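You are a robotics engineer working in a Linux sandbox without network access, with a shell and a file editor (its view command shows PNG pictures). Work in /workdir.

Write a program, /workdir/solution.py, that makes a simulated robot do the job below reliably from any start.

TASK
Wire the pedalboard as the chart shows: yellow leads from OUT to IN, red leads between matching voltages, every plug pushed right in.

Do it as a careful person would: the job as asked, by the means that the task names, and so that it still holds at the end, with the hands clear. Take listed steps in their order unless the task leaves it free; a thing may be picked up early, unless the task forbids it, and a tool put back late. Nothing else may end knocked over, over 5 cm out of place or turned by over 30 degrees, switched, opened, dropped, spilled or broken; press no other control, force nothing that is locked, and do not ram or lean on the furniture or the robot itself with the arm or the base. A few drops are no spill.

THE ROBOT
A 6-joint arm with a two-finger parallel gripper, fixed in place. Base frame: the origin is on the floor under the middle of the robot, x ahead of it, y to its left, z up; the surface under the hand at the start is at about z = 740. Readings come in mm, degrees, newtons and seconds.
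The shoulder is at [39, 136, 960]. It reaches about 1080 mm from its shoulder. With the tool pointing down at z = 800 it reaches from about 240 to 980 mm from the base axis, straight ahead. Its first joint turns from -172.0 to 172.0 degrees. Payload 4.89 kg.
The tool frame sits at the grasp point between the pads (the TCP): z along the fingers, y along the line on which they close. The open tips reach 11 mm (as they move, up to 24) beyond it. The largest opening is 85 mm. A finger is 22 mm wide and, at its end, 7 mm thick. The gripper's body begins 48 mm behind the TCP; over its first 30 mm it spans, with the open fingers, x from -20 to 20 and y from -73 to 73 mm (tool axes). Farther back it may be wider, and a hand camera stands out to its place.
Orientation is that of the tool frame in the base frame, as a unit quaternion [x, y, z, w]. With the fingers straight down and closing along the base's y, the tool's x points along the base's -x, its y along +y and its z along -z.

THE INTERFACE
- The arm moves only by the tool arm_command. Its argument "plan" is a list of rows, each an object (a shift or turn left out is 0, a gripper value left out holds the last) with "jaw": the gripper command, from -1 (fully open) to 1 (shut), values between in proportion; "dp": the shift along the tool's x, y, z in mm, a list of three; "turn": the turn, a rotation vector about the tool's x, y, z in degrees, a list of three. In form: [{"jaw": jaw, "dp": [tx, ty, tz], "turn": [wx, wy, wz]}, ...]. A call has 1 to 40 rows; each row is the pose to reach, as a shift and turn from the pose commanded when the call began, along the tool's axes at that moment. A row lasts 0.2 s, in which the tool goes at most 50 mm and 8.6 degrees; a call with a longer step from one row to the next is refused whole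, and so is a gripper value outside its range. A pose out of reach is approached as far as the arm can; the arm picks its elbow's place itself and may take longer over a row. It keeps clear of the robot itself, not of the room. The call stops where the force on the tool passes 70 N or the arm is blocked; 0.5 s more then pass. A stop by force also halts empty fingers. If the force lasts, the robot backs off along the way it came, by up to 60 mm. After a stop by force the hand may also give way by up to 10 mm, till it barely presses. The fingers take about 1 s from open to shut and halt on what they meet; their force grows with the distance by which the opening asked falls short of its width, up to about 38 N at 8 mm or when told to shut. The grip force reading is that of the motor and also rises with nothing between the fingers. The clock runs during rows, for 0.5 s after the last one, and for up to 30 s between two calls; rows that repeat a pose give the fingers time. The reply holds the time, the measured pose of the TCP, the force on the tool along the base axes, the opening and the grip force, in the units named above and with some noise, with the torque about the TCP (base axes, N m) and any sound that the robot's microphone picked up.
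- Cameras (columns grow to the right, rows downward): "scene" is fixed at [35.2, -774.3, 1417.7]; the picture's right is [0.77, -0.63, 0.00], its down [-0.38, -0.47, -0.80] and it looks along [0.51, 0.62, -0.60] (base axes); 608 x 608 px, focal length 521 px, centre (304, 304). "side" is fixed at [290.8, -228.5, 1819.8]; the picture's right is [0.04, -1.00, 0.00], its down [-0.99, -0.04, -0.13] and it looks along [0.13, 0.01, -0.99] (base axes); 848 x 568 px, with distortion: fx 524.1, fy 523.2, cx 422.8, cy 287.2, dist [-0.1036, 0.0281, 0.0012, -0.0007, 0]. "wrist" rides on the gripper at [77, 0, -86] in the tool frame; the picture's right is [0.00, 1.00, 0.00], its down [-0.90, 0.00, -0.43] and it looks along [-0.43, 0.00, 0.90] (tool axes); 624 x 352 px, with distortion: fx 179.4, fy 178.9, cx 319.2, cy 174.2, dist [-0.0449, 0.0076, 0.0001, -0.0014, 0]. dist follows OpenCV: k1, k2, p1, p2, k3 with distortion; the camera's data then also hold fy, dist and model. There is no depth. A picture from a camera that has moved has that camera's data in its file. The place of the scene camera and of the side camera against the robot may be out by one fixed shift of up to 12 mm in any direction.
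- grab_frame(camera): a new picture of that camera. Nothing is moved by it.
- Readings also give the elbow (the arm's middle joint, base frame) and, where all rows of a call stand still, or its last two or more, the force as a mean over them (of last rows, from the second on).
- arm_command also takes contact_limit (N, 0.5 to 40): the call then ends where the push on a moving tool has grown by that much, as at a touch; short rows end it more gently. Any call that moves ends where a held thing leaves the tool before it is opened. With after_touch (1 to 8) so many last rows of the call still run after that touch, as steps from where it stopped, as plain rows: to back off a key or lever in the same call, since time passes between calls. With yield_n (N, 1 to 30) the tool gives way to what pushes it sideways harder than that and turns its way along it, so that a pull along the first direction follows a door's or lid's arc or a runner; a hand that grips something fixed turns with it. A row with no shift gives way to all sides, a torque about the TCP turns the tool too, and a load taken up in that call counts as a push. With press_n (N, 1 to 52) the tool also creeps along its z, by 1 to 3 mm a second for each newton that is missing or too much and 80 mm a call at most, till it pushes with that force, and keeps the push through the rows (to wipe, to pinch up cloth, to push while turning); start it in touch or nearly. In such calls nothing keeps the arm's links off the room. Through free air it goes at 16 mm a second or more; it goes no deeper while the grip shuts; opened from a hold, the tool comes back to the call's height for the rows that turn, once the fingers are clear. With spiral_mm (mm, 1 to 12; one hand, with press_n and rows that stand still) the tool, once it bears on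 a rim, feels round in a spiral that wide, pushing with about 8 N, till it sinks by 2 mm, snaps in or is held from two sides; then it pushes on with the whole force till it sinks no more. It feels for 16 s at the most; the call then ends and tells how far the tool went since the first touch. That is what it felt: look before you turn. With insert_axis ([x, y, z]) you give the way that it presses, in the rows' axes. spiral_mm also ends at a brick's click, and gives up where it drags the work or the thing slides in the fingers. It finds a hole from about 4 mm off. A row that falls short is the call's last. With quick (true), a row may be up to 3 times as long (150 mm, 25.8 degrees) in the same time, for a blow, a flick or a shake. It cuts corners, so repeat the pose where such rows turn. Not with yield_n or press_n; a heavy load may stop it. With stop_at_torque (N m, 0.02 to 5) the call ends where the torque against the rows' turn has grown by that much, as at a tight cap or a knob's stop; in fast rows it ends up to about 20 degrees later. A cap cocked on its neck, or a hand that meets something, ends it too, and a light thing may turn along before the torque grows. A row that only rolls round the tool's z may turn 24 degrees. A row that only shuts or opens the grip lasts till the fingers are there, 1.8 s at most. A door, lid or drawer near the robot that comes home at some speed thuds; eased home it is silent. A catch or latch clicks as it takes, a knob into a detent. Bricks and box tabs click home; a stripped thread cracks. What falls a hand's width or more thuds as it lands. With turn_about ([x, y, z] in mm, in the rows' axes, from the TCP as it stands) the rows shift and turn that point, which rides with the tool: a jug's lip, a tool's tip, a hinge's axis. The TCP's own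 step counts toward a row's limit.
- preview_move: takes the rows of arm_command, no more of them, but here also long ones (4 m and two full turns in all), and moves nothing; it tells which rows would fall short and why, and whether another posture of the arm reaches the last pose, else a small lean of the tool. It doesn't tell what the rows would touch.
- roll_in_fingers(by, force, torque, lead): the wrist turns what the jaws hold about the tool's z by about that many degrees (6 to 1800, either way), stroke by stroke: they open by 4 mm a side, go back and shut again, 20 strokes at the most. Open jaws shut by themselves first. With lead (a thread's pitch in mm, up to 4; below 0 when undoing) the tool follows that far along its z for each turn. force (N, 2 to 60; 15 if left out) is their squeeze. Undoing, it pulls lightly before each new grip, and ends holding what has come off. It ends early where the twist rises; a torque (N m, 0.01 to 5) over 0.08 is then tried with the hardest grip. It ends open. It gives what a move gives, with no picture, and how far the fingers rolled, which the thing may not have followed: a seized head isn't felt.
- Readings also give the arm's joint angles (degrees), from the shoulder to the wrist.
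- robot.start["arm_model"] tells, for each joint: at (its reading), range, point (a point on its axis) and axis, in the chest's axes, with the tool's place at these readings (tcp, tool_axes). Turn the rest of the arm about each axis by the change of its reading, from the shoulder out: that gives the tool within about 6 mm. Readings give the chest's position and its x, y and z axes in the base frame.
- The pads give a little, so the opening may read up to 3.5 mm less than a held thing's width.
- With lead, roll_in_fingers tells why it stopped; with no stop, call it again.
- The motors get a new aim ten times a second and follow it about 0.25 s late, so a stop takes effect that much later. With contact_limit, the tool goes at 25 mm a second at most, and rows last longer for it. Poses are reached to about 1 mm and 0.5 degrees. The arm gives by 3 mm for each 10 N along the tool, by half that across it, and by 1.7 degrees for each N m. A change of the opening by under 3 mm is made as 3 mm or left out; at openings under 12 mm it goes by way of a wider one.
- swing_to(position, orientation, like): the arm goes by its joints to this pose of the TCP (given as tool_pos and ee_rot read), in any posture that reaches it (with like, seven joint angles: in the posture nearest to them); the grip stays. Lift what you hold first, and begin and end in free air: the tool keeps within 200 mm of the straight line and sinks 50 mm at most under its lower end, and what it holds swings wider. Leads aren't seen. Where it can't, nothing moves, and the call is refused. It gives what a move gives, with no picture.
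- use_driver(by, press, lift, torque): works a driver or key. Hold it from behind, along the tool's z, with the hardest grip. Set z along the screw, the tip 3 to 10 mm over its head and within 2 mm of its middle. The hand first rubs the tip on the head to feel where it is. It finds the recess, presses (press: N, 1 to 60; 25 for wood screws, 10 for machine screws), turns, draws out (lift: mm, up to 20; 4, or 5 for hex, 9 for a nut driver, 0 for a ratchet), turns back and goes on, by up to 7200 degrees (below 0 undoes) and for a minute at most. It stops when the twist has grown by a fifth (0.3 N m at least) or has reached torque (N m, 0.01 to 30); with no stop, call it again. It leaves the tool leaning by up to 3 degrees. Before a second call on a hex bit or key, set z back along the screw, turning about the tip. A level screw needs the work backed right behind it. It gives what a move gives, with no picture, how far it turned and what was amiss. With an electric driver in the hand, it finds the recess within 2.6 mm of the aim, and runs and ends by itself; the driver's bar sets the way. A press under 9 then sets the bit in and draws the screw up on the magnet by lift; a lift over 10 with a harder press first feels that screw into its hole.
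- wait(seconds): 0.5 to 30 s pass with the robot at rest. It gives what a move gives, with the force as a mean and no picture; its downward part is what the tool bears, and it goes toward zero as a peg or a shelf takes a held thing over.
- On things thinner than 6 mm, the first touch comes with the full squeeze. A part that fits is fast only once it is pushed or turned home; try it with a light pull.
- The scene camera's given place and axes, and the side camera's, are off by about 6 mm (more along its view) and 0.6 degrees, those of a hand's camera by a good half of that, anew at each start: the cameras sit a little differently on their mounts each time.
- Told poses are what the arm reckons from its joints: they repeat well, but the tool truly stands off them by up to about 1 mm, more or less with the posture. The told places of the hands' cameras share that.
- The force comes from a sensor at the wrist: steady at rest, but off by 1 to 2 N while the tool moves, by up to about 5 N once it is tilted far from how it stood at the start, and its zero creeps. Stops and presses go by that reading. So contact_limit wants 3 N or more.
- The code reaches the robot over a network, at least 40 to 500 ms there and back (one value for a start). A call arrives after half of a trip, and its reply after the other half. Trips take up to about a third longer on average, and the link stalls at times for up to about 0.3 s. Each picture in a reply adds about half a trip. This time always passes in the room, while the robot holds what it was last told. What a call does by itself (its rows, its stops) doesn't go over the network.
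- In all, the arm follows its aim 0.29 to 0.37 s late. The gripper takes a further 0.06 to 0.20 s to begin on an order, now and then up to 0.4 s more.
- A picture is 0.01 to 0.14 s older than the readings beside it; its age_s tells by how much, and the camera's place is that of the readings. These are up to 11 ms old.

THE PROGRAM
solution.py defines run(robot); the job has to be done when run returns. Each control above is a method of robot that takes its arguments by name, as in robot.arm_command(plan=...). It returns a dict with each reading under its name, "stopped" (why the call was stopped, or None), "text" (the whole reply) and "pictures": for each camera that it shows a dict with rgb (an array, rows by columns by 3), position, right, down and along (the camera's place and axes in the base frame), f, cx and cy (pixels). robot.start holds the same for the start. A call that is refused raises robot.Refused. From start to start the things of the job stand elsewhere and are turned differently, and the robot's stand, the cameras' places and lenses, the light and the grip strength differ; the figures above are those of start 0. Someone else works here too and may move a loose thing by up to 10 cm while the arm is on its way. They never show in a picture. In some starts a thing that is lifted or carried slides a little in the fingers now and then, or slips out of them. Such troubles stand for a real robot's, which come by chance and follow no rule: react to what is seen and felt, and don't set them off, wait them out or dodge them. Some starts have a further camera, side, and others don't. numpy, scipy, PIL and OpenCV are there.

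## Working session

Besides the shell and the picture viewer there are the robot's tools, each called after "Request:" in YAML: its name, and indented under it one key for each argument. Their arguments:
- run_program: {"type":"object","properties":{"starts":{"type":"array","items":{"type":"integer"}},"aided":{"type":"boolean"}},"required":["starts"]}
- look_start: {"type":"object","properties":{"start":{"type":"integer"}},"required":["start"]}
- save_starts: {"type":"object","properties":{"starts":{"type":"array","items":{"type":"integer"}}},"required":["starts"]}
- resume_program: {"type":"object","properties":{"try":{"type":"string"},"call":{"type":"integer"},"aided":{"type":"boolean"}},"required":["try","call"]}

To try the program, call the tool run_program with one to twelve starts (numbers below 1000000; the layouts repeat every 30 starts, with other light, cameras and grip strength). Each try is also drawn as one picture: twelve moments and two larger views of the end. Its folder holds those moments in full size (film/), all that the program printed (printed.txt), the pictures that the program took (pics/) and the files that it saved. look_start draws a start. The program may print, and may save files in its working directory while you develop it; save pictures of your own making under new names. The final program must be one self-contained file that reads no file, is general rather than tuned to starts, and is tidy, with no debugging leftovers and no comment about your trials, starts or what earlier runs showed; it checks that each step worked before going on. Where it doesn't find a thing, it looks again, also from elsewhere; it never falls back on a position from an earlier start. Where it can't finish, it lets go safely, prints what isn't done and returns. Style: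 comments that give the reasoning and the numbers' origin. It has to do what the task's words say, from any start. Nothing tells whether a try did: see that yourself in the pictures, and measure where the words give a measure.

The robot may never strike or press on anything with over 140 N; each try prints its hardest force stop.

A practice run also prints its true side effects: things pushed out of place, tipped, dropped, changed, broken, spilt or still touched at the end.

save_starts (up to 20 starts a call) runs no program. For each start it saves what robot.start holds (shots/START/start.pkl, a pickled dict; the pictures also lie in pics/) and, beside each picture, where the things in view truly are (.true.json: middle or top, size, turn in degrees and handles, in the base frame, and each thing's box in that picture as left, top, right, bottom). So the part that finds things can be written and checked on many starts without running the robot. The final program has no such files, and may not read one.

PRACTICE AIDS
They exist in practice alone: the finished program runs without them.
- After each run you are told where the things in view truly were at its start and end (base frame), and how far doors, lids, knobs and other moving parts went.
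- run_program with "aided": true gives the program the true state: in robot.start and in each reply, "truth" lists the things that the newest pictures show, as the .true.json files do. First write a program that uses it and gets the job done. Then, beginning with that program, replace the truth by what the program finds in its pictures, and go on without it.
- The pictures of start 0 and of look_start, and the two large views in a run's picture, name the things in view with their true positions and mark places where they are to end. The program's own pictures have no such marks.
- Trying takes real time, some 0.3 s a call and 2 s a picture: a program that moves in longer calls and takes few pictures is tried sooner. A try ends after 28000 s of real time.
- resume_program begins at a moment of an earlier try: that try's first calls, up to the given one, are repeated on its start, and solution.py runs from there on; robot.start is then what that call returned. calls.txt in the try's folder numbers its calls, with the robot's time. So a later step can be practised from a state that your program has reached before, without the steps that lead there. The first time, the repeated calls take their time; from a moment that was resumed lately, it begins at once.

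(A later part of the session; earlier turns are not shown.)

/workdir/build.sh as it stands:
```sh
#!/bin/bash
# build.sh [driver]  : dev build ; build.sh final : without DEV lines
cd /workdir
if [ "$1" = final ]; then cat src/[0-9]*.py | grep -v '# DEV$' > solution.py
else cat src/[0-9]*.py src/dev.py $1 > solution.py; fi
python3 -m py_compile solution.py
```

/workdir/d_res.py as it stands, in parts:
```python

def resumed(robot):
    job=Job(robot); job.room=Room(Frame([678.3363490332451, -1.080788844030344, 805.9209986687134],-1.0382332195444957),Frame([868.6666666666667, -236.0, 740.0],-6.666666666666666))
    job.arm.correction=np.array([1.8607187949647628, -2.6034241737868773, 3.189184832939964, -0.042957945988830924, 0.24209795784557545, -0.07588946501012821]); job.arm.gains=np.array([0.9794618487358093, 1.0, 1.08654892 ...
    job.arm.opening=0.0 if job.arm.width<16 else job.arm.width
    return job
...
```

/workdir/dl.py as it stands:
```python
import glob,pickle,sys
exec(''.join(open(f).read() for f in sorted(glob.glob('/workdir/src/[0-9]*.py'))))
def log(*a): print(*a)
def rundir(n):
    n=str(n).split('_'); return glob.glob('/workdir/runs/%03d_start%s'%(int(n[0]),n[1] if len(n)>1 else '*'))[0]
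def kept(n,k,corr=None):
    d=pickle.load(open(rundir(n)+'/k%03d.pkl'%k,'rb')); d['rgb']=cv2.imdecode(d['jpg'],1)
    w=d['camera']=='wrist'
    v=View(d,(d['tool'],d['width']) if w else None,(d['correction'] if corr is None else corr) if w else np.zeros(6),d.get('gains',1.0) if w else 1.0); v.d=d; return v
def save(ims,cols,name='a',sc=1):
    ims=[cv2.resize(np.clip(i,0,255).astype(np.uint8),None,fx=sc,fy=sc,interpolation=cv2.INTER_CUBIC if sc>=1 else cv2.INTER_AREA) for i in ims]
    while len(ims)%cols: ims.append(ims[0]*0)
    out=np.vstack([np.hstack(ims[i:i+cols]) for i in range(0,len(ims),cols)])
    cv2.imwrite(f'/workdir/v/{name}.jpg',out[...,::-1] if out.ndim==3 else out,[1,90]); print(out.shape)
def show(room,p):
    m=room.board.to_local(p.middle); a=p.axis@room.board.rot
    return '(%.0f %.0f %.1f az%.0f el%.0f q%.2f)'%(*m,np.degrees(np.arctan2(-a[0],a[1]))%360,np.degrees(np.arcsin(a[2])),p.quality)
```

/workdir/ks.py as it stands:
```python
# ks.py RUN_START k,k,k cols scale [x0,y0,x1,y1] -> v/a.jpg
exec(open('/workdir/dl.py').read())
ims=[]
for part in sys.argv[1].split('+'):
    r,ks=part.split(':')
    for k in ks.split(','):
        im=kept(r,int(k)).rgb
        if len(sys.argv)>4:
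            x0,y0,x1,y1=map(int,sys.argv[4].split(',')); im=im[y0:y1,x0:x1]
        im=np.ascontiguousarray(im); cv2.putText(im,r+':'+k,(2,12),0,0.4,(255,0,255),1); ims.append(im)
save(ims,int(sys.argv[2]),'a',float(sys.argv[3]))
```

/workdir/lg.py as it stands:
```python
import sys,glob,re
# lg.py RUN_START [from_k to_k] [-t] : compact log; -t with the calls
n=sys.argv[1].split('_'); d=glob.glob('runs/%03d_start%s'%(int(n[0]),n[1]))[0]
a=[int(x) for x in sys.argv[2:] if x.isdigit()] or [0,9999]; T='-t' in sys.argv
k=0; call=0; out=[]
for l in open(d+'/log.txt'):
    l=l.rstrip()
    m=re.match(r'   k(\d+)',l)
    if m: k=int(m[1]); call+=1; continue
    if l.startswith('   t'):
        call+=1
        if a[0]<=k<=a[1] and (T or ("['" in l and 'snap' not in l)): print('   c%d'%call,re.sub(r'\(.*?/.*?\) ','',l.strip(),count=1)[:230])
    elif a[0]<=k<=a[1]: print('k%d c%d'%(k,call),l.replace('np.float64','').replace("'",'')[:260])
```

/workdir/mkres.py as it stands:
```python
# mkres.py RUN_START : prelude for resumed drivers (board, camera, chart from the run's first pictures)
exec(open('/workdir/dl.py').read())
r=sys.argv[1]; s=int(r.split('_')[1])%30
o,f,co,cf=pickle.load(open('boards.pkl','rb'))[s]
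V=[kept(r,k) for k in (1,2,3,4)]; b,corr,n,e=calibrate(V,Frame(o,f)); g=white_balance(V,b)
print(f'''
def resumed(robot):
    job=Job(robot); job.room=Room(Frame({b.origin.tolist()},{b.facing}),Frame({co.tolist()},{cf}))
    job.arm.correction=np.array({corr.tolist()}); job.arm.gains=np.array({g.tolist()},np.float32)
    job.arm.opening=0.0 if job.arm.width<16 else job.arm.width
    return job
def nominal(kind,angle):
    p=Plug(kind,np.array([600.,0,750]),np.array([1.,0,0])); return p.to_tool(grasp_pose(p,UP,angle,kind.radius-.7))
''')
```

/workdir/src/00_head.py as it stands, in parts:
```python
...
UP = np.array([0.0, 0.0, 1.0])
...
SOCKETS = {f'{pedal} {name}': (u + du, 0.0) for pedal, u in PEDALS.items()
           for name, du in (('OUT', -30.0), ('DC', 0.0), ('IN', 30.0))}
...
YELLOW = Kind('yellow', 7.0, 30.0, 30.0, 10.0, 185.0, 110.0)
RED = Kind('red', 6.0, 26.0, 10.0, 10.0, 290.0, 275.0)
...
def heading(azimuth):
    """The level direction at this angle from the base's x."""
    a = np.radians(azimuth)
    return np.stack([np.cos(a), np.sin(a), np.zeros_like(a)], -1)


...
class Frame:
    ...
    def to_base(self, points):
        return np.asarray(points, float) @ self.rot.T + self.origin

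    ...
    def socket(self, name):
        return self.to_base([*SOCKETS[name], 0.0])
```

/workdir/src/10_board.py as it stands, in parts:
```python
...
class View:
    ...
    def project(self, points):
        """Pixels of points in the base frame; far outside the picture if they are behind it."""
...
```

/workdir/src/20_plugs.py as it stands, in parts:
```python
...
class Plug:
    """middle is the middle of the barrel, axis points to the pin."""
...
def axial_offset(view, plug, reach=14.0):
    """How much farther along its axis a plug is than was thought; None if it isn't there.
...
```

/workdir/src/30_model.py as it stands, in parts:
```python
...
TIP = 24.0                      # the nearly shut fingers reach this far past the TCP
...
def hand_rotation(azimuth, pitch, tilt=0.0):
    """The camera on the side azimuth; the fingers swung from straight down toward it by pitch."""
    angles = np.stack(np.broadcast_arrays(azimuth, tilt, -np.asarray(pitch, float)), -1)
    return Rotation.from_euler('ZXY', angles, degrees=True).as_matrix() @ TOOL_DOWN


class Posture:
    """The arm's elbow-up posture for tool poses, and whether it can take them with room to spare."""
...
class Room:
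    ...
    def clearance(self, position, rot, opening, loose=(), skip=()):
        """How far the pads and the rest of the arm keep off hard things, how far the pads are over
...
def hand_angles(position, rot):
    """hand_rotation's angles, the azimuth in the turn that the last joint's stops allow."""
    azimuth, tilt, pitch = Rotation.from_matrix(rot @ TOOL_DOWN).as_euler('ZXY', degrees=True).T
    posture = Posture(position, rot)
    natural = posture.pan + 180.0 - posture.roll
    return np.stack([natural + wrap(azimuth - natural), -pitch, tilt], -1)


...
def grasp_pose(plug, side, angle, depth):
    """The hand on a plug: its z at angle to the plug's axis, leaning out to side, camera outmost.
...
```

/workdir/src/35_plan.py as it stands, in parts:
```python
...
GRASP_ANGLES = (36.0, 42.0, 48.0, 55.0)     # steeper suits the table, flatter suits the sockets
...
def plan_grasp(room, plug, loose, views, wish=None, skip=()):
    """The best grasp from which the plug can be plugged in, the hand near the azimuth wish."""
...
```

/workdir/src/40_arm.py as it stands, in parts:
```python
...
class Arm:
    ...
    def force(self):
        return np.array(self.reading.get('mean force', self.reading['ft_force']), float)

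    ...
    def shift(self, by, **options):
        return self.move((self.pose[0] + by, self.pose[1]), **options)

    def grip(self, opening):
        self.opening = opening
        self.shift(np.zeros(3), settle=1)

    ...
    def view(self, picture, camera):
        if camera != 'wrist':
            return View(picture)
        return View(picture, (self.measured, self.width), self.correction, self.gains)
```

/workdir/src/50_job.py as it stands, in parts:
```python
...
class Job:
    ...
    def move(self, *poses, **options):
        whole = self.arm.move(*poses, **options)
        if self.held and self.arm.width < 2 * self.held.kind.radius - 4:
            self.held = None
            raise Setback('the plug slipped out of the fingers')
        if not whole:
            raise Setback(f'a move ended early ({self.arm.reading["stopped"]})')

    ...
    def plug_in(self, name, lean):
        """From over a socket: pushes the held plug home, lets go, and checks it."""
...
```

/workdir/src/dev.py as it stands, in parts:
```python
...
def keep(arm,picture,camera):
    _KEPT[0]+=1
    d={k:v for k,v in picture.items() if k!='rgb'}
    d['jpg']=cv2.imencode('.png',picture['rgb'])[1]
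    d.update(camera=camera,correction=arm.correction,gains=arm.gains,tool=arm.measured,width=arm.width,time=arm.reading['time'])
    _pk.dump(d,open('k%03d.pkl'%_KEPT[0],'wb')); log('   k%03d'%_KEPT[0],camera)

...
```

Request:
resume_program:
  try: "011_start25"
  call: 18
  aided: true

```text
start 25: the program ran to its end; ended at 144 s after 64 calls; force stops 0; side effects: wk patch lead1 a is still touched; picture: runs/015_start25/film.png
truly, at the start (base frame, mm): yellow patch lead middle [576.0, -375.0, 744.0]; yellow patch plug middle [520.0, -314.0, 747.0], turned 48.0 degrees; yellow patch plug middle [557.0, -295.0, 747.0], turned -169.0 degrees; yellow patch lead middle [641.0, -381.0, 744.0]; yellow patch plug middle [638.0, -298.0, 747.0], turned 8.0 degrees; yellow patch plug middle [679.0, -307.0, 747.0], turned 151.0 degrees; yellow patch lead middle [802.0, -382.0, 744.0]; yellow patch plug middle [756.0, -313.0, 747.0], turned 39.0 degrees; yellow patch plug middle [796.0, -300.0, 747.0], turned -178.0 degrees; red power lead middle [500.0, 353.0, 742.0]; red power plug middle [461.0, 265.0, 746.0], turned 1.0 degrees; red power plug middle [502.0, 256.0, 746.0], turned 155.0 degrees; red power lead middle [593.0, 379.0, 742.0]; red power plug middle [584.0, 283.0, 746.0], turned 19.0 degrees; red power plug middle [625.0, 288.0, 746.0], turned 173.0 degrees; red power lead middle [679.0, 407.0, 742.0]
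truly, at the end (base frame, mm): yellow patch lead middle [681.0, 137.0, 948.0]; yellow patch plug middle [668.0, 103.0, 942.0], turned 4.0 degrees; yellow patch plug middle [681.0, 130.0, 832.0], turned -1.0 degrees; yellow patch lead middle [641.0, -381.0, 744.0]; yellow patch plug middle [638.0, -298.0, 747.0], turned 8.0 degrees; yellow patch plug middle [679.0, -307.0, 747.0], turned 151.0 degrees; yellow patch lead middle [802.0, -382.0, 744.0]; yellow patch plug middle [756.0, -313.0, 747.0], turned 39.0 degrees; yellow patch plug middle [796.0, -300.0, 747.0], turned -178.0 degrees; red power lead middle [500.0, 353.0, 742.0]; red power plug middle [461.0, 265.0, 746.0], turned 1.0 degrees; red power plug middle [502.0, 256.0, 746.0], turned 155.0 degrees; red power lead middle [593.0, 379.0, 742.0]; red power plug middle [584.0, 283.0, 746.0], turned 19.0 degrees; red power plug middle [625.0, 288.0, 746.0], turned 173.0 degrees; red power lead middle [679.0, 407.0, 742.0]
.
```

```bash
cd /workdir && grep '^T' runs/015_start25/log.txt | cut -c1-200
```

```text
T 0 relA [-38.6   9.7 -43.3] tilt 10 -5.0 [837.0, 909.0] c-hole [-15.9   9.1  67.1] Atip [-22.9  -0.7  80.4]
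T over flat relA [-38.3   9.4 -43.4] tilt 11 -5.0 [816.0, 888.0] c-hole [ -5.5 -13.8  46.1] Atip [-12.8 -23.2  59.5]
T flat relA [-37.9   9.4 -19.7] tilt 11 -5.0 [816.0, 888.0] c-hole [ -5.5 -13.8  46.1] Atip [-13.2 -23.2  35.8]
T up relA [-38.8   9.2 -43.8] tilt 10 -5.0 [815.0, 887.0] c-hole [ -6.5 -13.8  45.1] Atip [-13.3 -23.   58.9]
T ('over', (0, 0)) relA [-38.2   8.9 -44.1] tilt 11 -5.0 [817.0, 889.0] c-hole [-5.7 -0.8 47.1] Atip [-13.1  -9.7  61.2]
T down20 relA [-38.4   8.8 -23.6] tilt 11 -5.0 [817.0, 889.0] c-hole [-5.7 -0.8 47.1] Atip [-12.9  -9.6  40.7]
T down40 relA [-37.2   9.6 -22.6] tilt 10 -4.0 [799.0, 870.0] c-hole [-4.7  0.3 28.1] Atip [-13.1  -9.4  20.7]
T ('stir', (10, 0)) relA [-44.5   9.7 -24.4] tilt 4 -2.0 [796.0, 867.0] c-hole [-1.7  0.3 26.1] Atip [-2.8 -9.5 20.5]
T ('stir', (20, 0)) relA [-53.3  10.  -24.4] tilt 1 -3.0 [797.0, 867.0] c-hole [-0.7  0.3 26.1] Atip [ 7.  -9.7 20.5]
T ('stir', (20, 12)) relA [-53.7  -0.8 -24.4] tilt 1 -2.0 [797.0, 867.0] c-hole [-0.7  1.3 26.1] Atip [ 7.4  2.1 20.5]
T ('stir', (10, -12)) relA [-43.2  22.4 -24.8] tilt 2 -2.0 [797.0, 867.0] c-hole [-0.7  0.3 26.1] Atip [ -3.2 -22.1  20.9]
T ('stir', (10, 0)) relA [-43.5  10.2 -24.5] tilt 2 -2.0 [797.0, 867.0] c-hole [-0.7  0.3 26.1] Atip [-2.8 -9.9 20.6]
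T up relA [-33.2  10.  -64.4] tilt 2 -2.0 [797.0, 867.0] c-hole [-0.7  0.3 26.1] Atip [-13.1  -9.7  60.5]
T ('over', (0, -2)) relA [-28.   12.5 -85. ] tilt 2 -2.0 [797.0, 867.0] c-hole [-0.7  0.3 26.1] Atip [-18.4 -12.3  81.1]
T down20 relA [-28.3  12.7 -64.9] tilt 2 -2.0 [797.0, 867.0] c-hole [-0.7  0.3 26.1] Atip [-18.1 -12.5  61. ]
T down40 relA [-28.   12.  -44.9] tilt 2 -2.0 [797.0, 867.0] c-hole [-0.7  0.3 26.1] Atip [-18.4 -11.7  41. ]
T ('stir', (10, 0)) relA [-40.   11.9 -44.7] tilt 5 -1.0 [796.0, 867.0] c-hole [-2.7  0.3 26.1] Atip [ -8.4 -11.7  40.8]
T ('stir', (20, 0)) relA [-50.   12.6 -45.1] tilt 5 -1.0 [796.0, 867.0] c-hole [-2.7  0.3 26.1] Atip [  1.6 -12.3  41.2]
T ('stir', (20, 12)) relA [-49.9   0.5 -44.9] tilt 5 -1.0 [796.0, 867.0] c-hole [-2.7  0.3 26.1] Atip [ 1.5 -0.2 41. ]
T ('stir', (10, -12)) relA [-39.6  24.6 -45. ] tilt 5 -1.0 [796.0, 867.0] c-hole [-2.7  0.3 26.1] Atip [ -8.8 -24.4  41.1]
T ('stir', (10, 0)) relA [-39.8  12.9 -44.7] tilt 5 -1.0 [796.0, 867.0] c-hole [-2.7  0.3 26.1] Atip [ -8.6 -12.7  40.8]
T up relA [-29.5  12.9 -85.1] tilt 5 -1.0 [796.0, 867.0] c-hole [-2.7  0.3 26.1] Atip [-18.9 -12.7  81.2]
T ('over', (2, -1)) relA [ -27.6   14.  -105.3] tilt 5 -1.0 [796.0, 867.0] c-hole [-2.7  0.3 26.1] Atip [-20.8 -13.7 101.4]
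T down20 relA [-27.9  13.7 -85.1] tilt 5 -1.0 [796.0, 867.0] c-hole [-2.7  0.3 26.1] Atip [-20.5 -13.4  81.2]
T down40 relA [-27.7  13.7 -65.6] tilt 5 -1.0 [796.0, 867.0] c-hole [-2.7  0.3 26.1] Atip [-20.7 -13.4  61.7]
T ('stir', (10, 0)) relA [-38.3  13.7 -65.7] tilt 5 -1.0 [796.0, 867.0] c-hole [-2.7  0.3 26.1] Atip [-10.1 -13.4  61.8]
T ('stir', (20, 0)) relA [-48.5  13.9 -65.6] tilt 5 -1.0 [796.0, 867.0] c-hole [-2.7  0.3 26.1] Atip [  0.2 -13.6  61.7]
T ('stir', (20, 12)) relA [-48.    1.9 -65.1] tilt 5 -1.0 [796.0, 867.0] c-hole [-2.7  0.3 26.1] Atip [-0.4 -1.7 61.2]
T ('stir', (10, -12)) relA [-37.8  25.8 -64.9] tilt 5 -1.0 [796.0, 867.0] c-hole [-2.7  0.3 26.1] Atip [-10.5 -25.5  61. ]
T ('stir', (10, 0)) relA [-38.3  13.7 -65.2] tilt 5 -1.0 [796.0, 867.0] c-hole [-2.7  0.3 26.1] Atip [-10.1 -13.4  61.3]
```

```bash
cd /workdir && python3 ks.py 15_25:2,3,5,6,7,9,13,14,22 3 0.8
```

```text
(846, 1497, 3)
```

View /workdir/v/a.jpg

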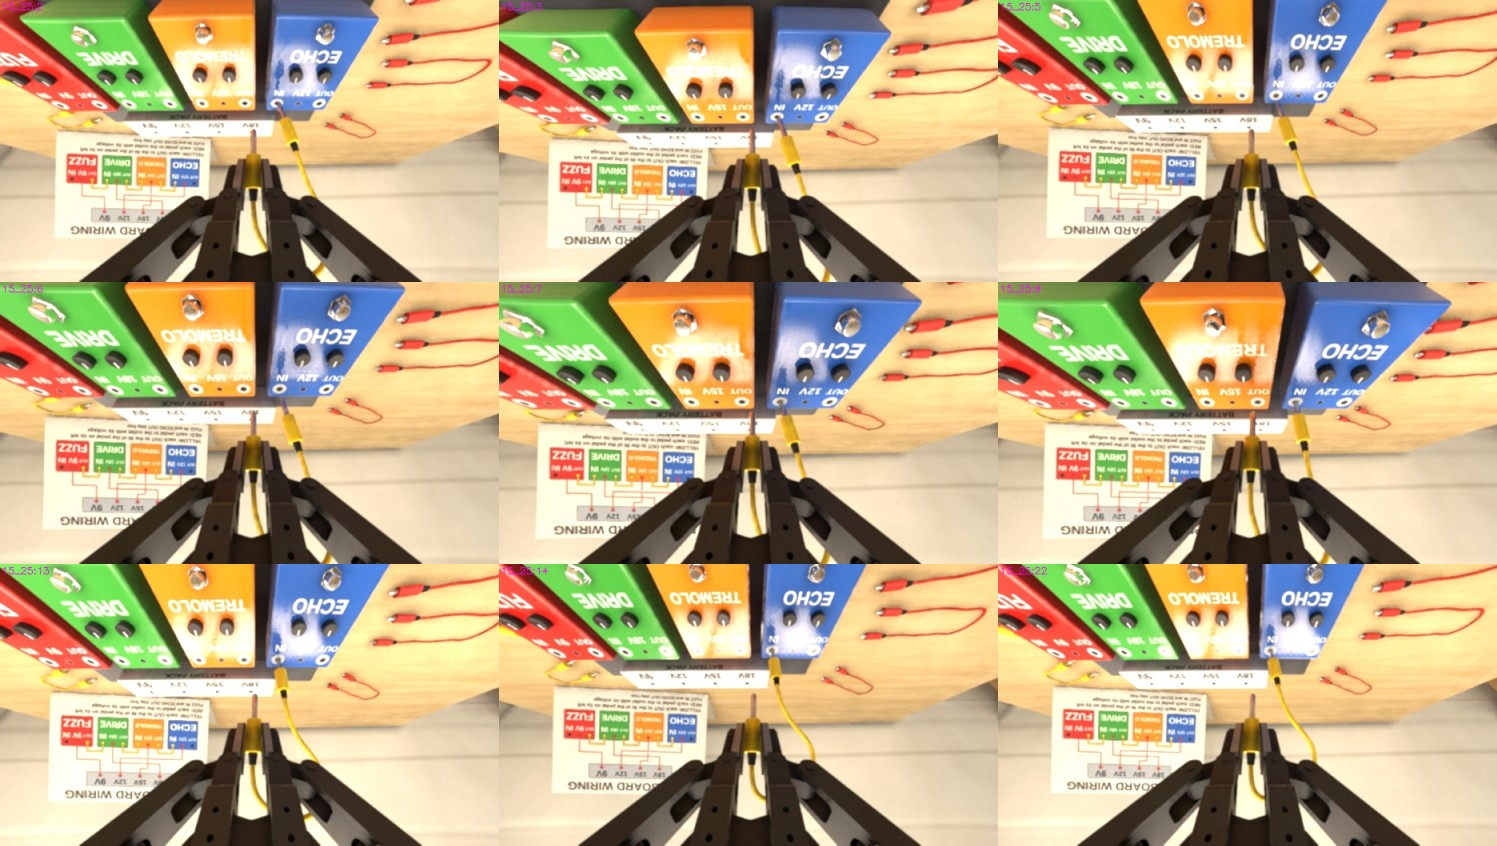

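```bash
cd /workdir && python3 ks.py 15_25:2,3,5,6,7,9 3 4.2 315,100,425,215
```

```text
(966, 1386, 3)
```

View /workdir/v/a.jpg

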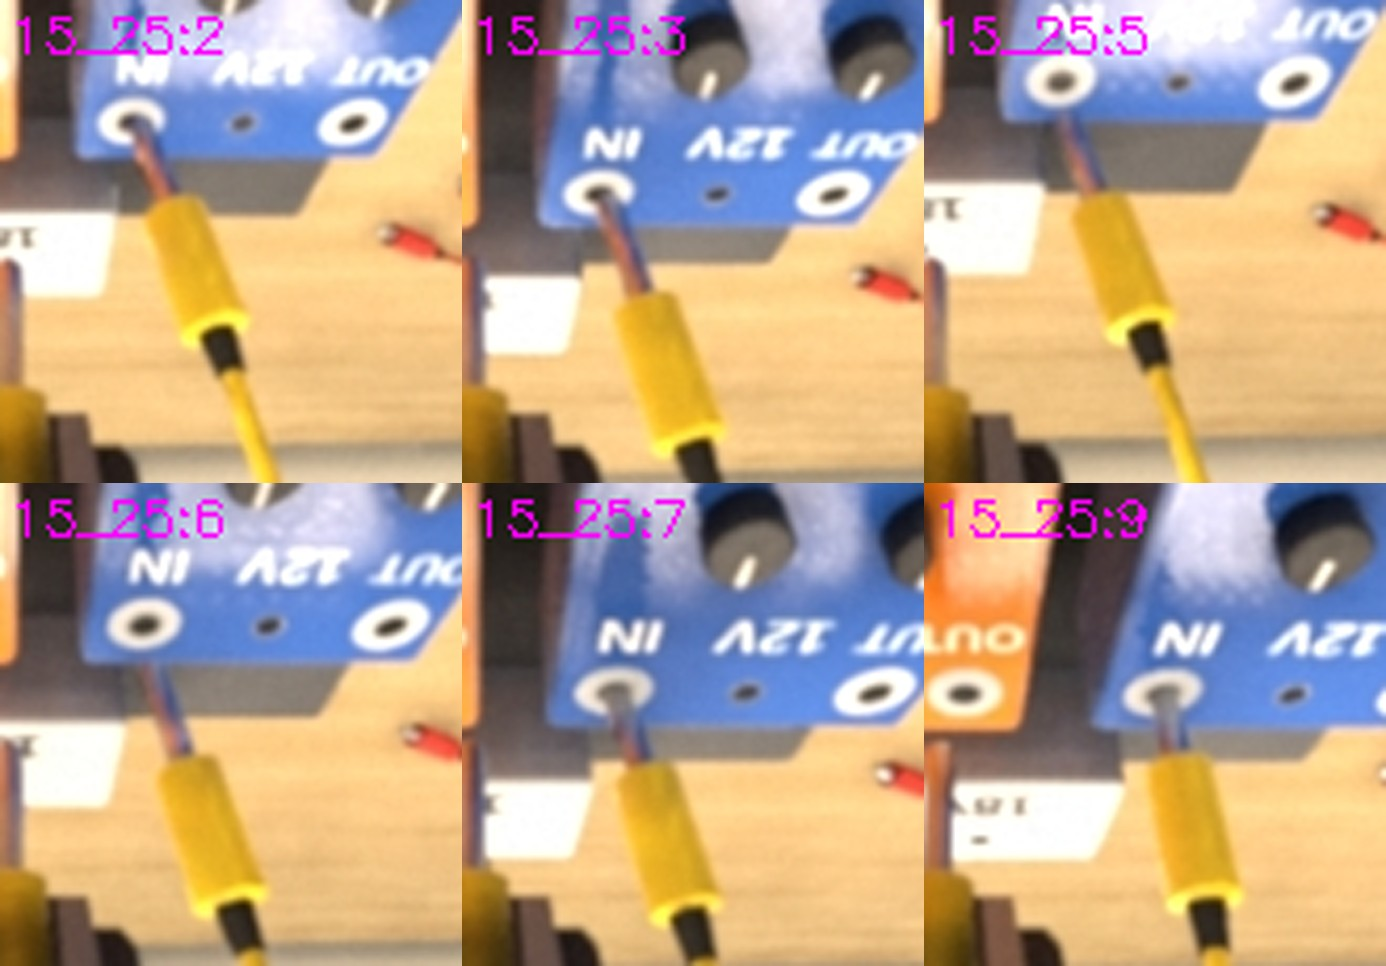

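```bash
cd /workdir && python3 lg.py 11_2 43 47 -t | cut -c1-130; python3 lg.py 11_2 68 200 | cut -c1-200; python3 ks.py 11_2:43,44,45,46,47,48 3 2.2 220,110,420,290
```

```text
k43 c121 HOLD 1.125
   c122 t215 2r  p [818.7, -80.6, 844.1] F [-1.7, 0.9, 4.5] w 12.0
   c123 t216 2r  p [818.7, -80.7, 843.0] F [-1.4, 1.2, 8.9] w 12.0
k43 c123 PROBE -1.2 -2.3 [-1.4  1.2  8.9]
   c124 t218 4r  p [818.8, -82.2, 834.4] F [-4.4, -0.6, 21.1] w 12.0
k43 c124 PUSH [  0.   -1.4 -10.8] [-4.4 -0.6 21.1] False
   c125 t219 3r  p [818.6, -82.2, 832.5] F [-6.4, 1.4, 28.6] w 12.0
k43 c125 PUSH [ -0.4  -1.4 -12.7] [-6.4  1.4 28.6] False
   c126 t220 1r  p [818.6, -82.2, 832.5] F [1.1, -0.1, 1.7] w 12.0
k44 c127 HOLD -7.375
   c128 t222 2r  p [818.6, -82.2, 832.5] F [1.0, -0.2, 0.7] w 20.4
   c129 t224 3r  p [818.4, -67.3, 865.8] F [0.5, -0.1, -1.2] w 20.4
k45 c130 SEAT 18V -3.625 False
   c131 t225 2r  p [818.2, -67.6, 869.4] F [1.2, 0.5, 0.3] w 20.4
   c132 t227 2r  p [818.3, -67.3, 869.8] F [0.9, 1.5, 1.1] w 2.4
   c133 t228 3r  p [819.0, -67.4, 868.3] F [-0.2, 3.4, 11.7] w 2.4
   c134 t230 3r  p [819.6, -68.3, 865.8] F [-0.7, 3.6, 23.6] w 2.9
   c135 t231 3r  p [820.1, -66.3, 861.0] F [-0.5, 7.3, 29.3] w 2.9
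   c136 t233 3r  p [819.7, -64.0, 857.4] F [-2.2, 12.8, 37.3] w 3.6
   c137 t234 3r  p [820.2, -61.9, 853.5] F [-5.7, 21.0, 45.2] w 4.1
   c138 t236 3r  p [820.2, -60.4, 849.0] F [-6.1, 24.8, 51.8] w 5.5
   c139 t237 1r  p [819.5, -59.8, 849.1] F [-1.5, 3.3, 4.0] w 5.5
   c140 t239 2r  p [819.4, -59.6, 849.0] F [-0.2, 1.0, 1.1] w 19.9
   c141 t240 2r  p [818.4, -68.0, 866.0] F [0.2, 0.7, -0.2] w 19.9
k46 c142 SEAT 18V -3.875 False
   c143 t242 2r  p [818.3, -67.8, 869.9] F [0.8, 0.2, 0.5] w 19.9
   c144 t243 2r  p [818.4, -67.7, 870.1] F [0.9, 0.8, 1.3] w 2.4
   c145 t245 3r  p [819.3, -67.8, 868.7] F [0.3, 2.2, 11.6] w 2.4
   c146 t246 3r  p [819.8, -68.6, 866.8] F [0.2, 1.4, 23.3] w 2.9
   c147 t248 3r  p [820.1, -70.1, 865.0] F [0.8, 0.7, 33.9] w 2.9
   c148 t249 3r  p [820.5, -70.6, 862.7] F [-0.4, 0.9, 44.0] w 3.6
   c149 t251 3r  p [821.1, -67.8, 858.4] F [-3.7, 7.9, 54.3] w 4.1
   c150 t252 1r  p [821.1, -68.4, 861.2] F [0.5, 2.5, 5.6] w 2.9
   c151 t254 2r  p [821.2, -67.1, 862.2] F [0.5, 1.2, 0.5] w 19.9
   c152 t256 2r  p [818.5, -67.6, 865.9] F [0.2, 0.4, 0.2] w 19.9
k47 c153 SEAT 18V -4.375 False
   c154 t257 2r  p [818.6, -67.7, 869.8] F [0.2, 0.3, 0.4] w 19.9
   c155 t259 2r  p [818.6, -67.5, 869.9] F [0.3, 0.7, 0.4] w 2.4
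   c156 t260 3r  p [819.3, -68.2, 868.0] F [0.2, 1.0, 10.7] w 2.4
   c157 t262 3r  p [820.2, -69.4, 865.9] F [1.1, 0.3, 20.3] w 2.4
   c158 t263 3r  p [820.5, -70.9, 863.6] F [1.3, -0.4, 29.9] w 2.4
   c159 t265 3r  p [821.5, -71.9, 861.9] F [1.6, -1.6, 41.0] w 2.9
   c160 t266 3r  p [821.8, -72.8, 861.2] F [1.0, -1.4, 55.2] w 2.9
   c161 t267 1r  p [821.9, -73.9, 865.1] F [-0.1, 1.7, 9.3] w 2.9
   c162 t270 2r  p [821.4, -73.8, 867.5] F [0.4, 0.5, 0.1] w 19.9
   c163 t271 1r  p [821.8, -88.3, 900.9] F [0.1, 1.0, 0.3] w 19.9
k47 c163 SETBACK (18V, DRIVE DC) the plug is not home in 18V
k68 c252 SEAT ECHO DC -1.625 True
k69 c255 SCAN red -396 31 [(-267 168 -59.5 az247 el0 q1.00), (-291 128 -59.5 az244 el0 q0.99), (-376 68 -59.5 az86 el0 q0.99)]
k70 c257 FIT 2 (-377 68 -59.7 az86 el0 q1.02)
k71 c259 FIT 3 (-377 68 -59.6 az86 el0 q1.02)
k71 c259 GRASP 10.1 [89. 54.  0.] 36.0
k72 c265 HOLD -0.125
k72 c267 PROBE -1.3 -3.0 [-1.   1.4  8. ]
k72 c268 PUSH [-0.1 -0.3 -9.7] [-3.3  3.8 20.9] True
k73 c272 SEAT 12V -0.375 True
k74 c275 SCAN red -279 148 [(-268 168 -59.5 az247 el0 q1.00), (-291 128 -59.5 az244 el0 q0.98)]
k75 c277 SCAN red -340 -40 [(-237 -206 -59.5 az259 el0 q1.04), (-229 -165 -59.5 az260 el0 q1.04), (-292 127 -59.5 az244 el0 q1.03)]
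k75 c277 LAY (390 -62 -59.5 az255 el0 q1.00)
k76 c279 FIT 2 (-231 -165 -59.8 az260 el1 q1.00)
k77 c281 FIT 3 (-231 -165 -59.7 az260 el1 q1.02)
k77 c281 GRASP 10.1 [262.  54.  -0.] 36.0
k78 c287 HOLD 0.625
k78 c289 PROBE -0.9 -2.8 [-1.1  0.   8.4]
k78 c290 PUSH [-0.1 -1.5 -9.1] [-1.9  0.5 18.6] True
k79 c294 SEAT FUZZ DC -1.625 True
k80 c297 SCAN red 390 -62 [(406 -29 -59.5 az233 el0 q0.99)]
k81 c299 FIT 2 (406 -30 -59.3 az232 el2 q1.02)
k82 c301 FIT 3 (406 -30 -59.2 az233 el0 q1.02)
k82 c301 GRASP 9.2 [236.  48.  -0.] 42.0
k83 c307 HOLD 0.875
k83 c309 PROBE 0.7 0.7 [-3.2  1.8 13.4]
   c311 t561 5r {'press_n': 10, 'spiral_mm': 7} p [823.0, -222.0, 841.0] F [-0.2, 0.6, 8.1] w 12.0 ['the tool went since the first touch: [-4.6, 0.7, -3.7]']
k83 c311 SPIRAL [-5.5 -0.  -3.1]
k83 c312 PUSH [  1.5   2.6 -11.8] [-1.5  8.2 22.8] False
k83 c313 PUSH [  1.7   2.6 -11.9] [-5.2  9.3 33.2] False
k84 c315 HOLD None
k84 c315 SETBACK (FUZZ DC, 9V) the plug sits askew in the fingers
(792, 1320, 3)
```

View /workdir/v/a.jpg

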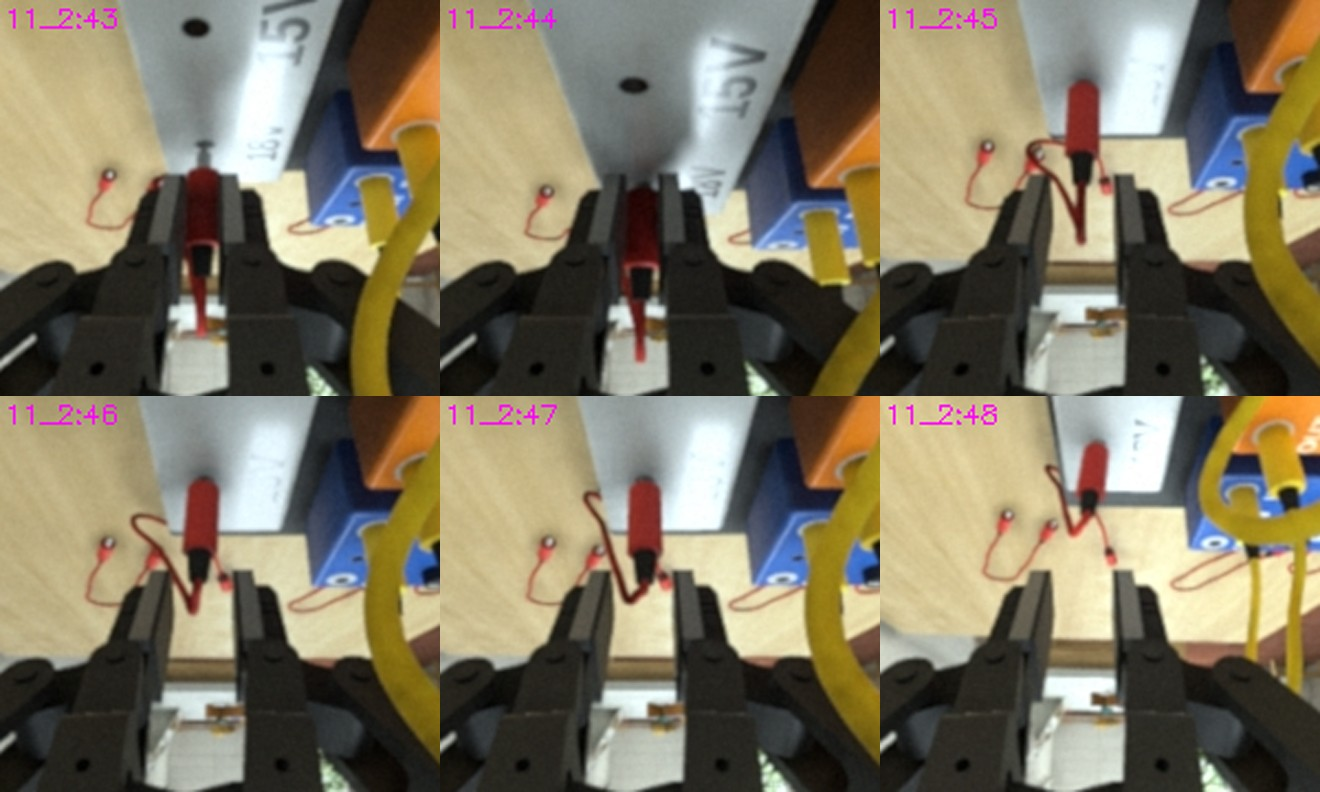

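```bash
cd /workdir && python3 mkres.py 11_2 > pre2.py && cp pre2.py d_res.py && cat >> d_res.py <<'E'
def run(robot):
    job=resumed(robot); arm=job.arm; room=job.room; b=room.board
    S=b.socket('18V'); home=room.plug_in('18V',RED)
    def see(tag):
        r=robot.grab_frame(camera='wrist'); keep(arm,r['pictures']['wrist'],'wrist'); v=arm.view(r['pictures']['wrist'],'wrist')
        T=[t for t in r['truth'] if t['name']=='red power plug' and np.linalg.norm(np.array(t['centre'])-S)<40]
        log('T',tag,[(t['tilt'],t['foot_top_z'],((np.array(t['centre'])-S)@b.rot).round(1)) for t in T],axial_offset(v,home))
    see(0)
    az=hand_angles(*arm.pose)[0]; rot=hand_rotation(az,0.0)
    shoulder=S+RED.barrel*UP
    arm.move((shoulder+(TIP+4+3)*UP,rot),step=10,turn=5,settle=2); see(1)
    arm.grip(0); see(2)
    for i in range(8):
        arm.shift(-4*UP,settle=2); see(('push',i))
        if arm.snapped or arm.force[2]>55: break
    arm.move(arm.measured); arm.grip(20); arm.shift(10*UP,settle=1); see('end')
    print('.')
E
./build.sh d_res.py
```

```text
(no output)
```

Request:
resume_program:
  try: "011_start2"
  call: 130
  aided: true

```text
start 2: the program ran to its end; ended at 240 s after 17 calls; force stops 0; side effects: none; picture: runs/016_start2/film.png
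truly, at the start (base frame, mm): yellow patch lead middle [574.0, -564.0, 744.0]; yellow patch plug middle [578.0, -481.0, 747.0], turned 2.0 degrees; yellow patch plug middle [618.0, -494.0, 747.0], turned 145.0 degrees; yellow patch lead middle [693.0, -537.0, 744.0]; yellow patch plug middle [663.0, -459.0, 747.0], turned 27.0 degrees; yellow patch plug middle [705.0, -454.0, 747.0], turned 170.0 degrees; yellow patch lead middle [811.0, -560.0, 744.0]; yellow patch plug middle [761.0, -494.0, 747.0], turned 42.0 degrees; yellow patch plug middle [800.0, -478.0, 747.0], turned -175.0 degrees; red power lead middle [562.0, 164.0, 742.0]; red power plug middle [529.0, 73.0, 746.0], turned 5.0 degrees; red power plug middle [571.0, 68.0, 746.0], turned 159.0 degrees; red power lead middle [676.0, 233.0, 744.0]; red power plug middle [622.0, 154.0, 746.0], turned 152.0 degrees; red power plug middle [656.0, 138.0, 746.0], turned 158.0 degrees; red power lead middle [721.0, 205.0, 742.0]
truly, at the end (base frame, mm): yellow patch lead middle [748.0, -48.0, 891.0]; yellow patch plug middle [742.0, -73.0, 811.0], turned 14.0 degrees; yellow patch plug middle [740.0, -28.0, 811.0], turned -5.0 degrees; yellow patch lead middle [773.0, -155.0, 866.0]; yellow patch plug middle [746.0, -179.0, 811.0], turned 9.0 degrees; yellow patch plug middle [727.0, -158.0, 790.0], turned -41.0 degrees; yellow patch lead middle [811.0, -560.0, 744.0]; yellow patch plug middle [761.0, -494.0, 747.0], turned 42.0 degrees; yellow patch plug middle [800.0, -478.0, 747.0], turned -175.0 degrees; red power lead middle [562.0, 164.0, 742.0]; red power plug middle [529.0, 73.0, 746.0], turned 5.0 degrees; red power plug middle [571.0, 68.0, 746.0], turned 159.0 degrees; red power lead middle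 [678.0, 232.0, 743.0]; red power plug middle [622.0, 154.0, 746.0], turned 144.0 degrees; red power plug middle [657.0, 138.0, 746.0], turned 99.0 degrees; red power lead middle [827.0, 41.0, 791.0]
.
```

```bash
cd /workdir && python3 lg.py 16_2 -t | cut -c1-150; python3 ks.py 16_2:1,2,3,4,5,6 3 2.2 220,110,420,290
```

```text
k1 c1 T 0 [] -3.625
   c2 t227 10r  p [818.7, -62.6, 862.9] F [-0.4, -0.2, 0.2] w 20.4
k2 c3 T 1 [] -2.375
   c4 t229 2r  p [818.7, -62.6, 862.8] F [-0.5, -0.0, 0.0] w 7.2
k3 c5 T 2 [] -1.125
   c6 t231 3r  p [818.8, -62.6, 862.8] F [-2.2, 0.5, 7.1] w 7.2
k4 c7 T (push, 0) [] -0.375
   c8 t232 3r  p [819.0, -62.6, 862.7] F [-3.7, 0.9, 14.7] w 7.2
k5 c9 T (push, 1) [] -0.125
   c10 t234 3r  p [819.2, -62.6, 862.6] F [-2.3, 0.5, 21.9] w 7.2
k6 c11 T (push, 2) [] -1.625
   c12 t236 3r  p [819.3, -62.8, 858.7] F [-1.4, 1.9, 23.2] w 7.7 ['heard: snap']
k7 c13 T (push, 3) [] 2.125
   c14 t237 1r  p [819.2, -62.7, 858.7] F [0.2, 1.2, 1.4] w 7.7
   c15 t239 2r  p [819.2, -62.7, 858.7] F [0.2, 1.0, 0.8] w 19.9
   c16 t240 2r  p [819.3, -62.7, 868.8] F [0.1, 0.7, 0.2] w 19.9
k8 c17 T end [] 0.625
(792, 1320, 3)
```

View /workdir/v/a.jpg

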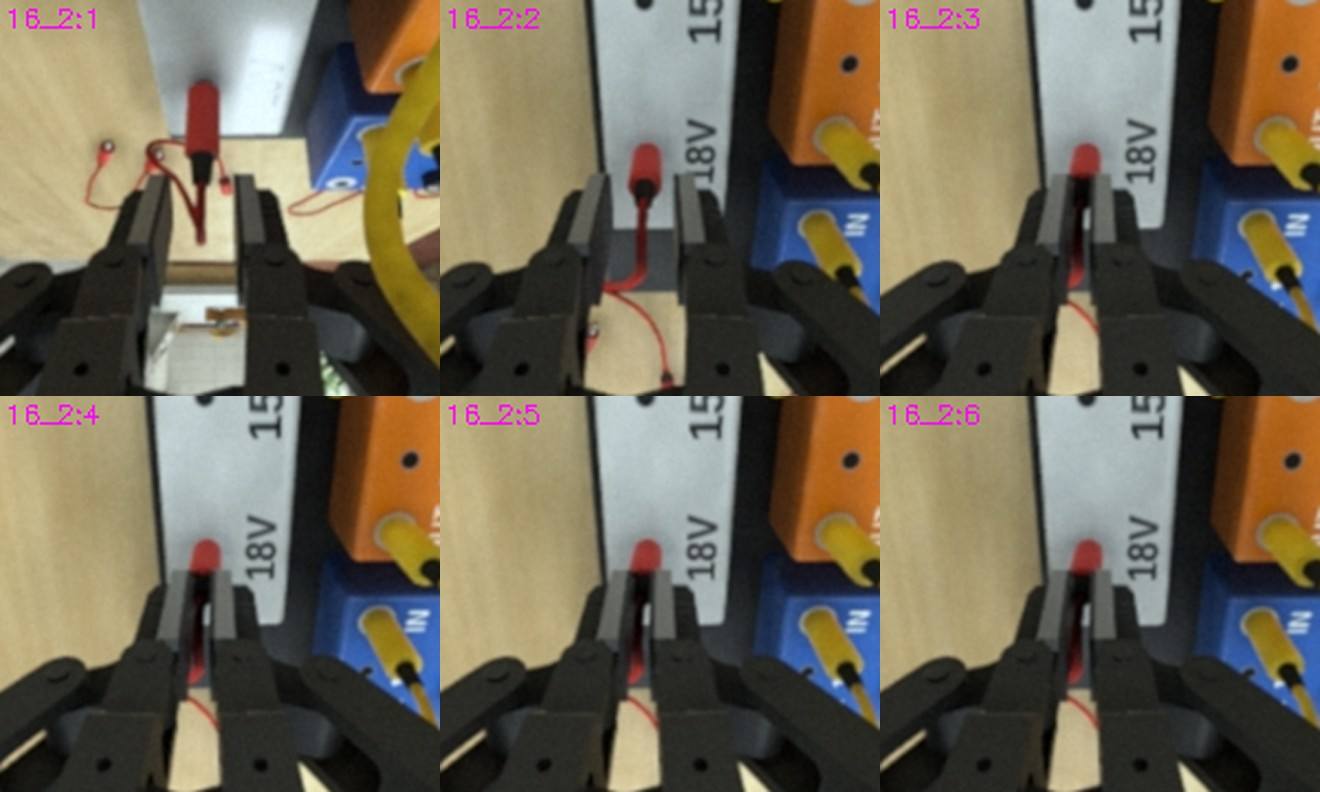

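```bash
cd /workdir && python3 lg.py 11_2 82 83 -t | cut -c1-150; python3 ks.py 11_2:72,78,83,84,85,82 3 2.2 220,110,420,290
python3 - <<'E'
exec(open('/workdir/dl.py').read()); exec(open('pre2.py').read().replace('job=Job(robot); job.room','room').split('    job.arm.correction')[0].replace('def resumed(robot):','if 1:'))
b=room.board
for u,v,az in ((349,6,110),(334,45,110)):
    p=Plug(YELLOW,b.to_base([u,v,-58.5]),heading(b.facing+az)); print(p.middle.round(), plan_grasp(room,p,[],[]))
    for a in GRASP_ANGLES+(62,70):
        pose=grasp_pose(p,UP,a,6.3); P=Posture(*pose); print(a,room.clearance(*pose,26),P.span.round(),P.roll.round(),P.possible)
E
```

```text
k82 c301 FIT 3 (406 -30 -59.2 az233 el0 q1.02)
k82 c301 GRASP 9.2 [236.  48.  -0.] 42.0
   c302 t526 4r  p [740.4, -550.8, 766.7] F [-0.1, 0.2, 0.2] w 23.5
   c303 t528 2r  p [740.5, -550.8, 766.8] F [0.1, 0.2, 0.3] w 12.0
   c304 t529 3r  p [740.5, -536.0, 836.2] F [-0.5, 0.5, 0.6] w 12.0
   c305 t539 40r  p [827.4, -222.8, 848.1] F [-0.8, 0.4, 0.3] w 12.0
   c306 t540 1r  p [827.3, -222.9, 847.9] F [-0.6, 0.4, 0.6] w 12.0
k83 c307 HOLD 0.875
   c308 t541 2r  p [827.2, -223.2, 844.8] F [-1.7, 1.1, 6.2] w 12.0
   c309 t543 2r  p [827.2, -222.9, 844.7] F [-3.2, 1.8, 13.4] w 12.0
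k83 c309 PROBE 0.7 0.7 [-3.2  1.8 13.4]
   c310 t544 1r  p [827.4, -222.8, 846.3] F [-0.5, -0.3, 0.7] w 12.0
   c311 t561 5r {'press_n': 10, 'spiral_mm': 7} p [823.0, -222.0, 841.0] F [-0.2, 0.6, 8.1] w 12.0 ['the tool went since the first touch: [-4.6, 0.7, 
k83 c311 SPIRAL [-5.5 -0.  -3.1]
   c312 t563 4r  p [823.3, -219.7, 832.3] F [-1.5, 8.2, 22.8] w 11.5
k83 c312 PUSH [  1.5   2.6 -11.8] [-1.5  8.2 22.8] False
   c313 t564 3r  p [823.2, -219.6, 832.2] F [-5.2, 9.3, 33.2] w 11.5
k83 c313 PUSH [  1.7   2.6 -11.9] [-5.2  9.3 33.2] False
   c314 t566 1r  p [823.2, -219.7, 832.3] F [-1.9, 2.5, 10.4] w 11.5
(792, 1320, 3)
[ 765. -504.  747.] None
36.0 Clearance(pads=array(-99.), rest=array(-99.), table=array(-99.), cords=array(-99.)) 983.0 11.0 False
42.0 Clearance(pads=array(-99.), rest=array(-99.), table=array(-99.), cords=array(-99.)) 961.0 13.0 False
48.0 Clearance(pads=array(-99.), rest=array(-99.), table=array(-99.), cords=array(-99.)) 937.0 15.0 False
55.0 Clearance(pads=array(-99.), rest=array(-99.), table=array(-99.), cords=array(-99.)) 908.0 16.0 False
62 Clearance(pads=array(-99.), rest=array(-99.), table=array(-99.), cords=array(-99.)) 879.0 18.0 False
70 Clearance(pads=array(-99.), rest=array(-99.), table=array(-99.), cords=array(-99.)) 844.0 20.0 False
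[ 804. -488.  747.] None
36.0 Clearance(pads=array(-99.), rest=array(-99.), table=array(-99.), cords=array(-99.)) 1001.0 13.0 False
42.0 Clearance(pads=array(-99.), rest=array(-99.), table=array(-99.), cords=array(-99.)) 979.0 14.0 False
48.0 Clearance(pads=array(-99.), rest=array(-99.), table=array(-99.), cords=array(-99.)) 956.0 16.0 False
55.0 Clearance(pads=array(-99.), rest=array(-99.), table=array(-99.), cords=array(-99.)) 927.0 18.0 False
62 Clearance(pads=array(-99.), rest=array(-99.), table=array(-99.), cords=array(-99.)) 898.0 20.0 False
70 Clearance(pads=array(-99.), rest=array(-99.), table=array(-99.), cords=array(-99.)) 864.0 22.0 False
```

View /workdir/v/a.jpg

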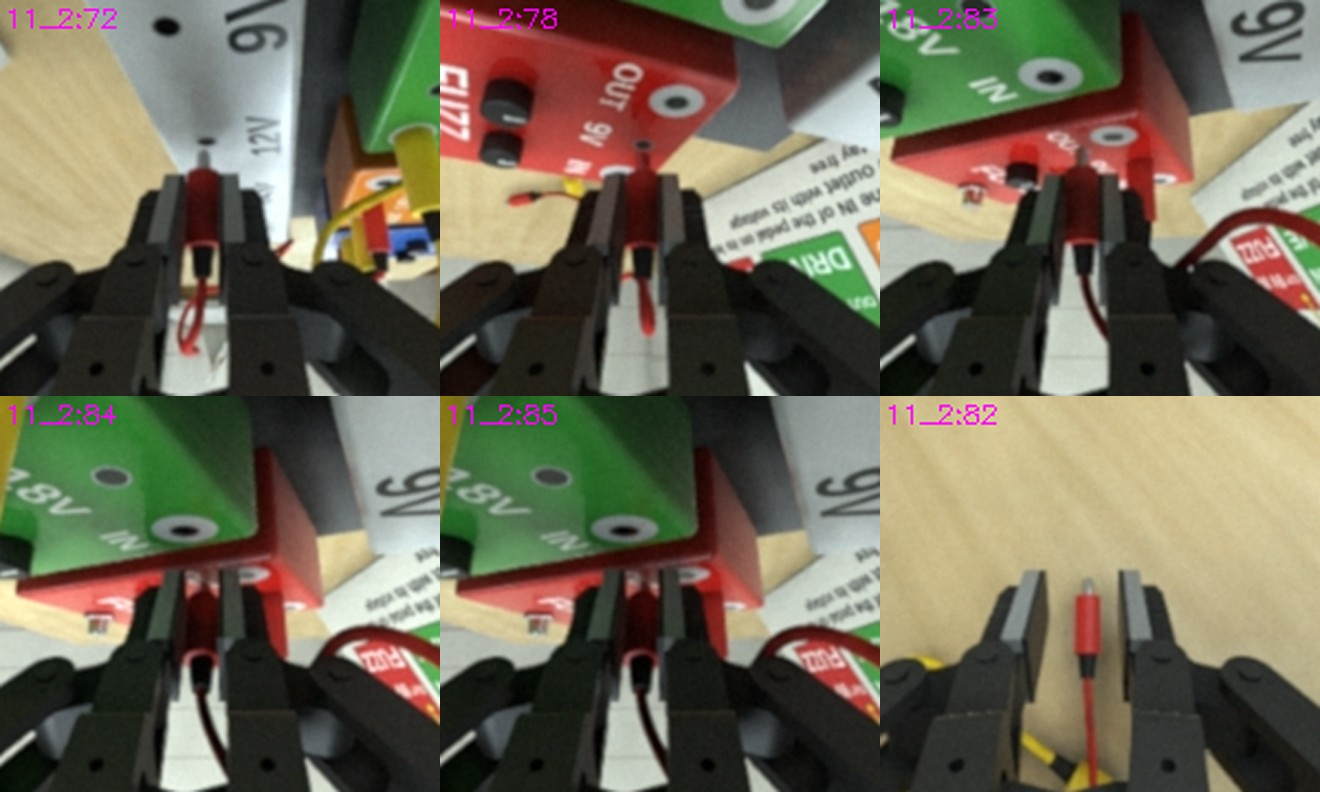

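```bash
cd /workdir && python3 - <<'E'
exec(open('/workdir/dl.py').read()); exec(open('pre2.py').read().replace('job=Job(robot); job.room','room').split('    job.arm.correction')[0].replace('def resumed(robot):','if 1:'))
ims=[]
for k in (79,80,81,83):
    v=kept('11_2',k); im=v.rgb.copy()
    for n in SOCKETS:
        p=v.project(room.board.socket(n)); 
        if abs(p).max()<2000: cv2.circle(im,tuple(int(x) for x in p),3,(0,255,255),1)
    ims.append(im); print(k,v.d['tool'][0],hand_angles(*v.d['tool']).round())
save(ims,2,'a',1.1)
E
sed -n '296,310p' runs/011_start2/calls.txt | cut -c1-200
```

```text
79 [ 749.1 -310.8  866.6] [115. -37.  -0.]
80 [ 712.2 -572.3  896.2] [120.   0.   0.]
81 [ 724.5 -555.7  822.8] [135. -45.   0.]
83 [ 827.3 -222.9  847.9] [ 85. -42.  -0.]
(774, 1372, 3)
296 514.8 s arm_command
297 514.9 s grab_frame
298 517.7 s arm_command
299 517.9 s grab_frame
300 524.1 s arm_command
301 524.2 s grab_frame
302 526.1 s arm_command
303 527.8 s arm_command
304 529.2 s arm_command
305 538.8 s arm_command
306 539.8 s arm_command
307 540.0 s grab_frame
308 541.4 s arm_command
309 542.6 s arm_command
310 543.7 s arm_command
```

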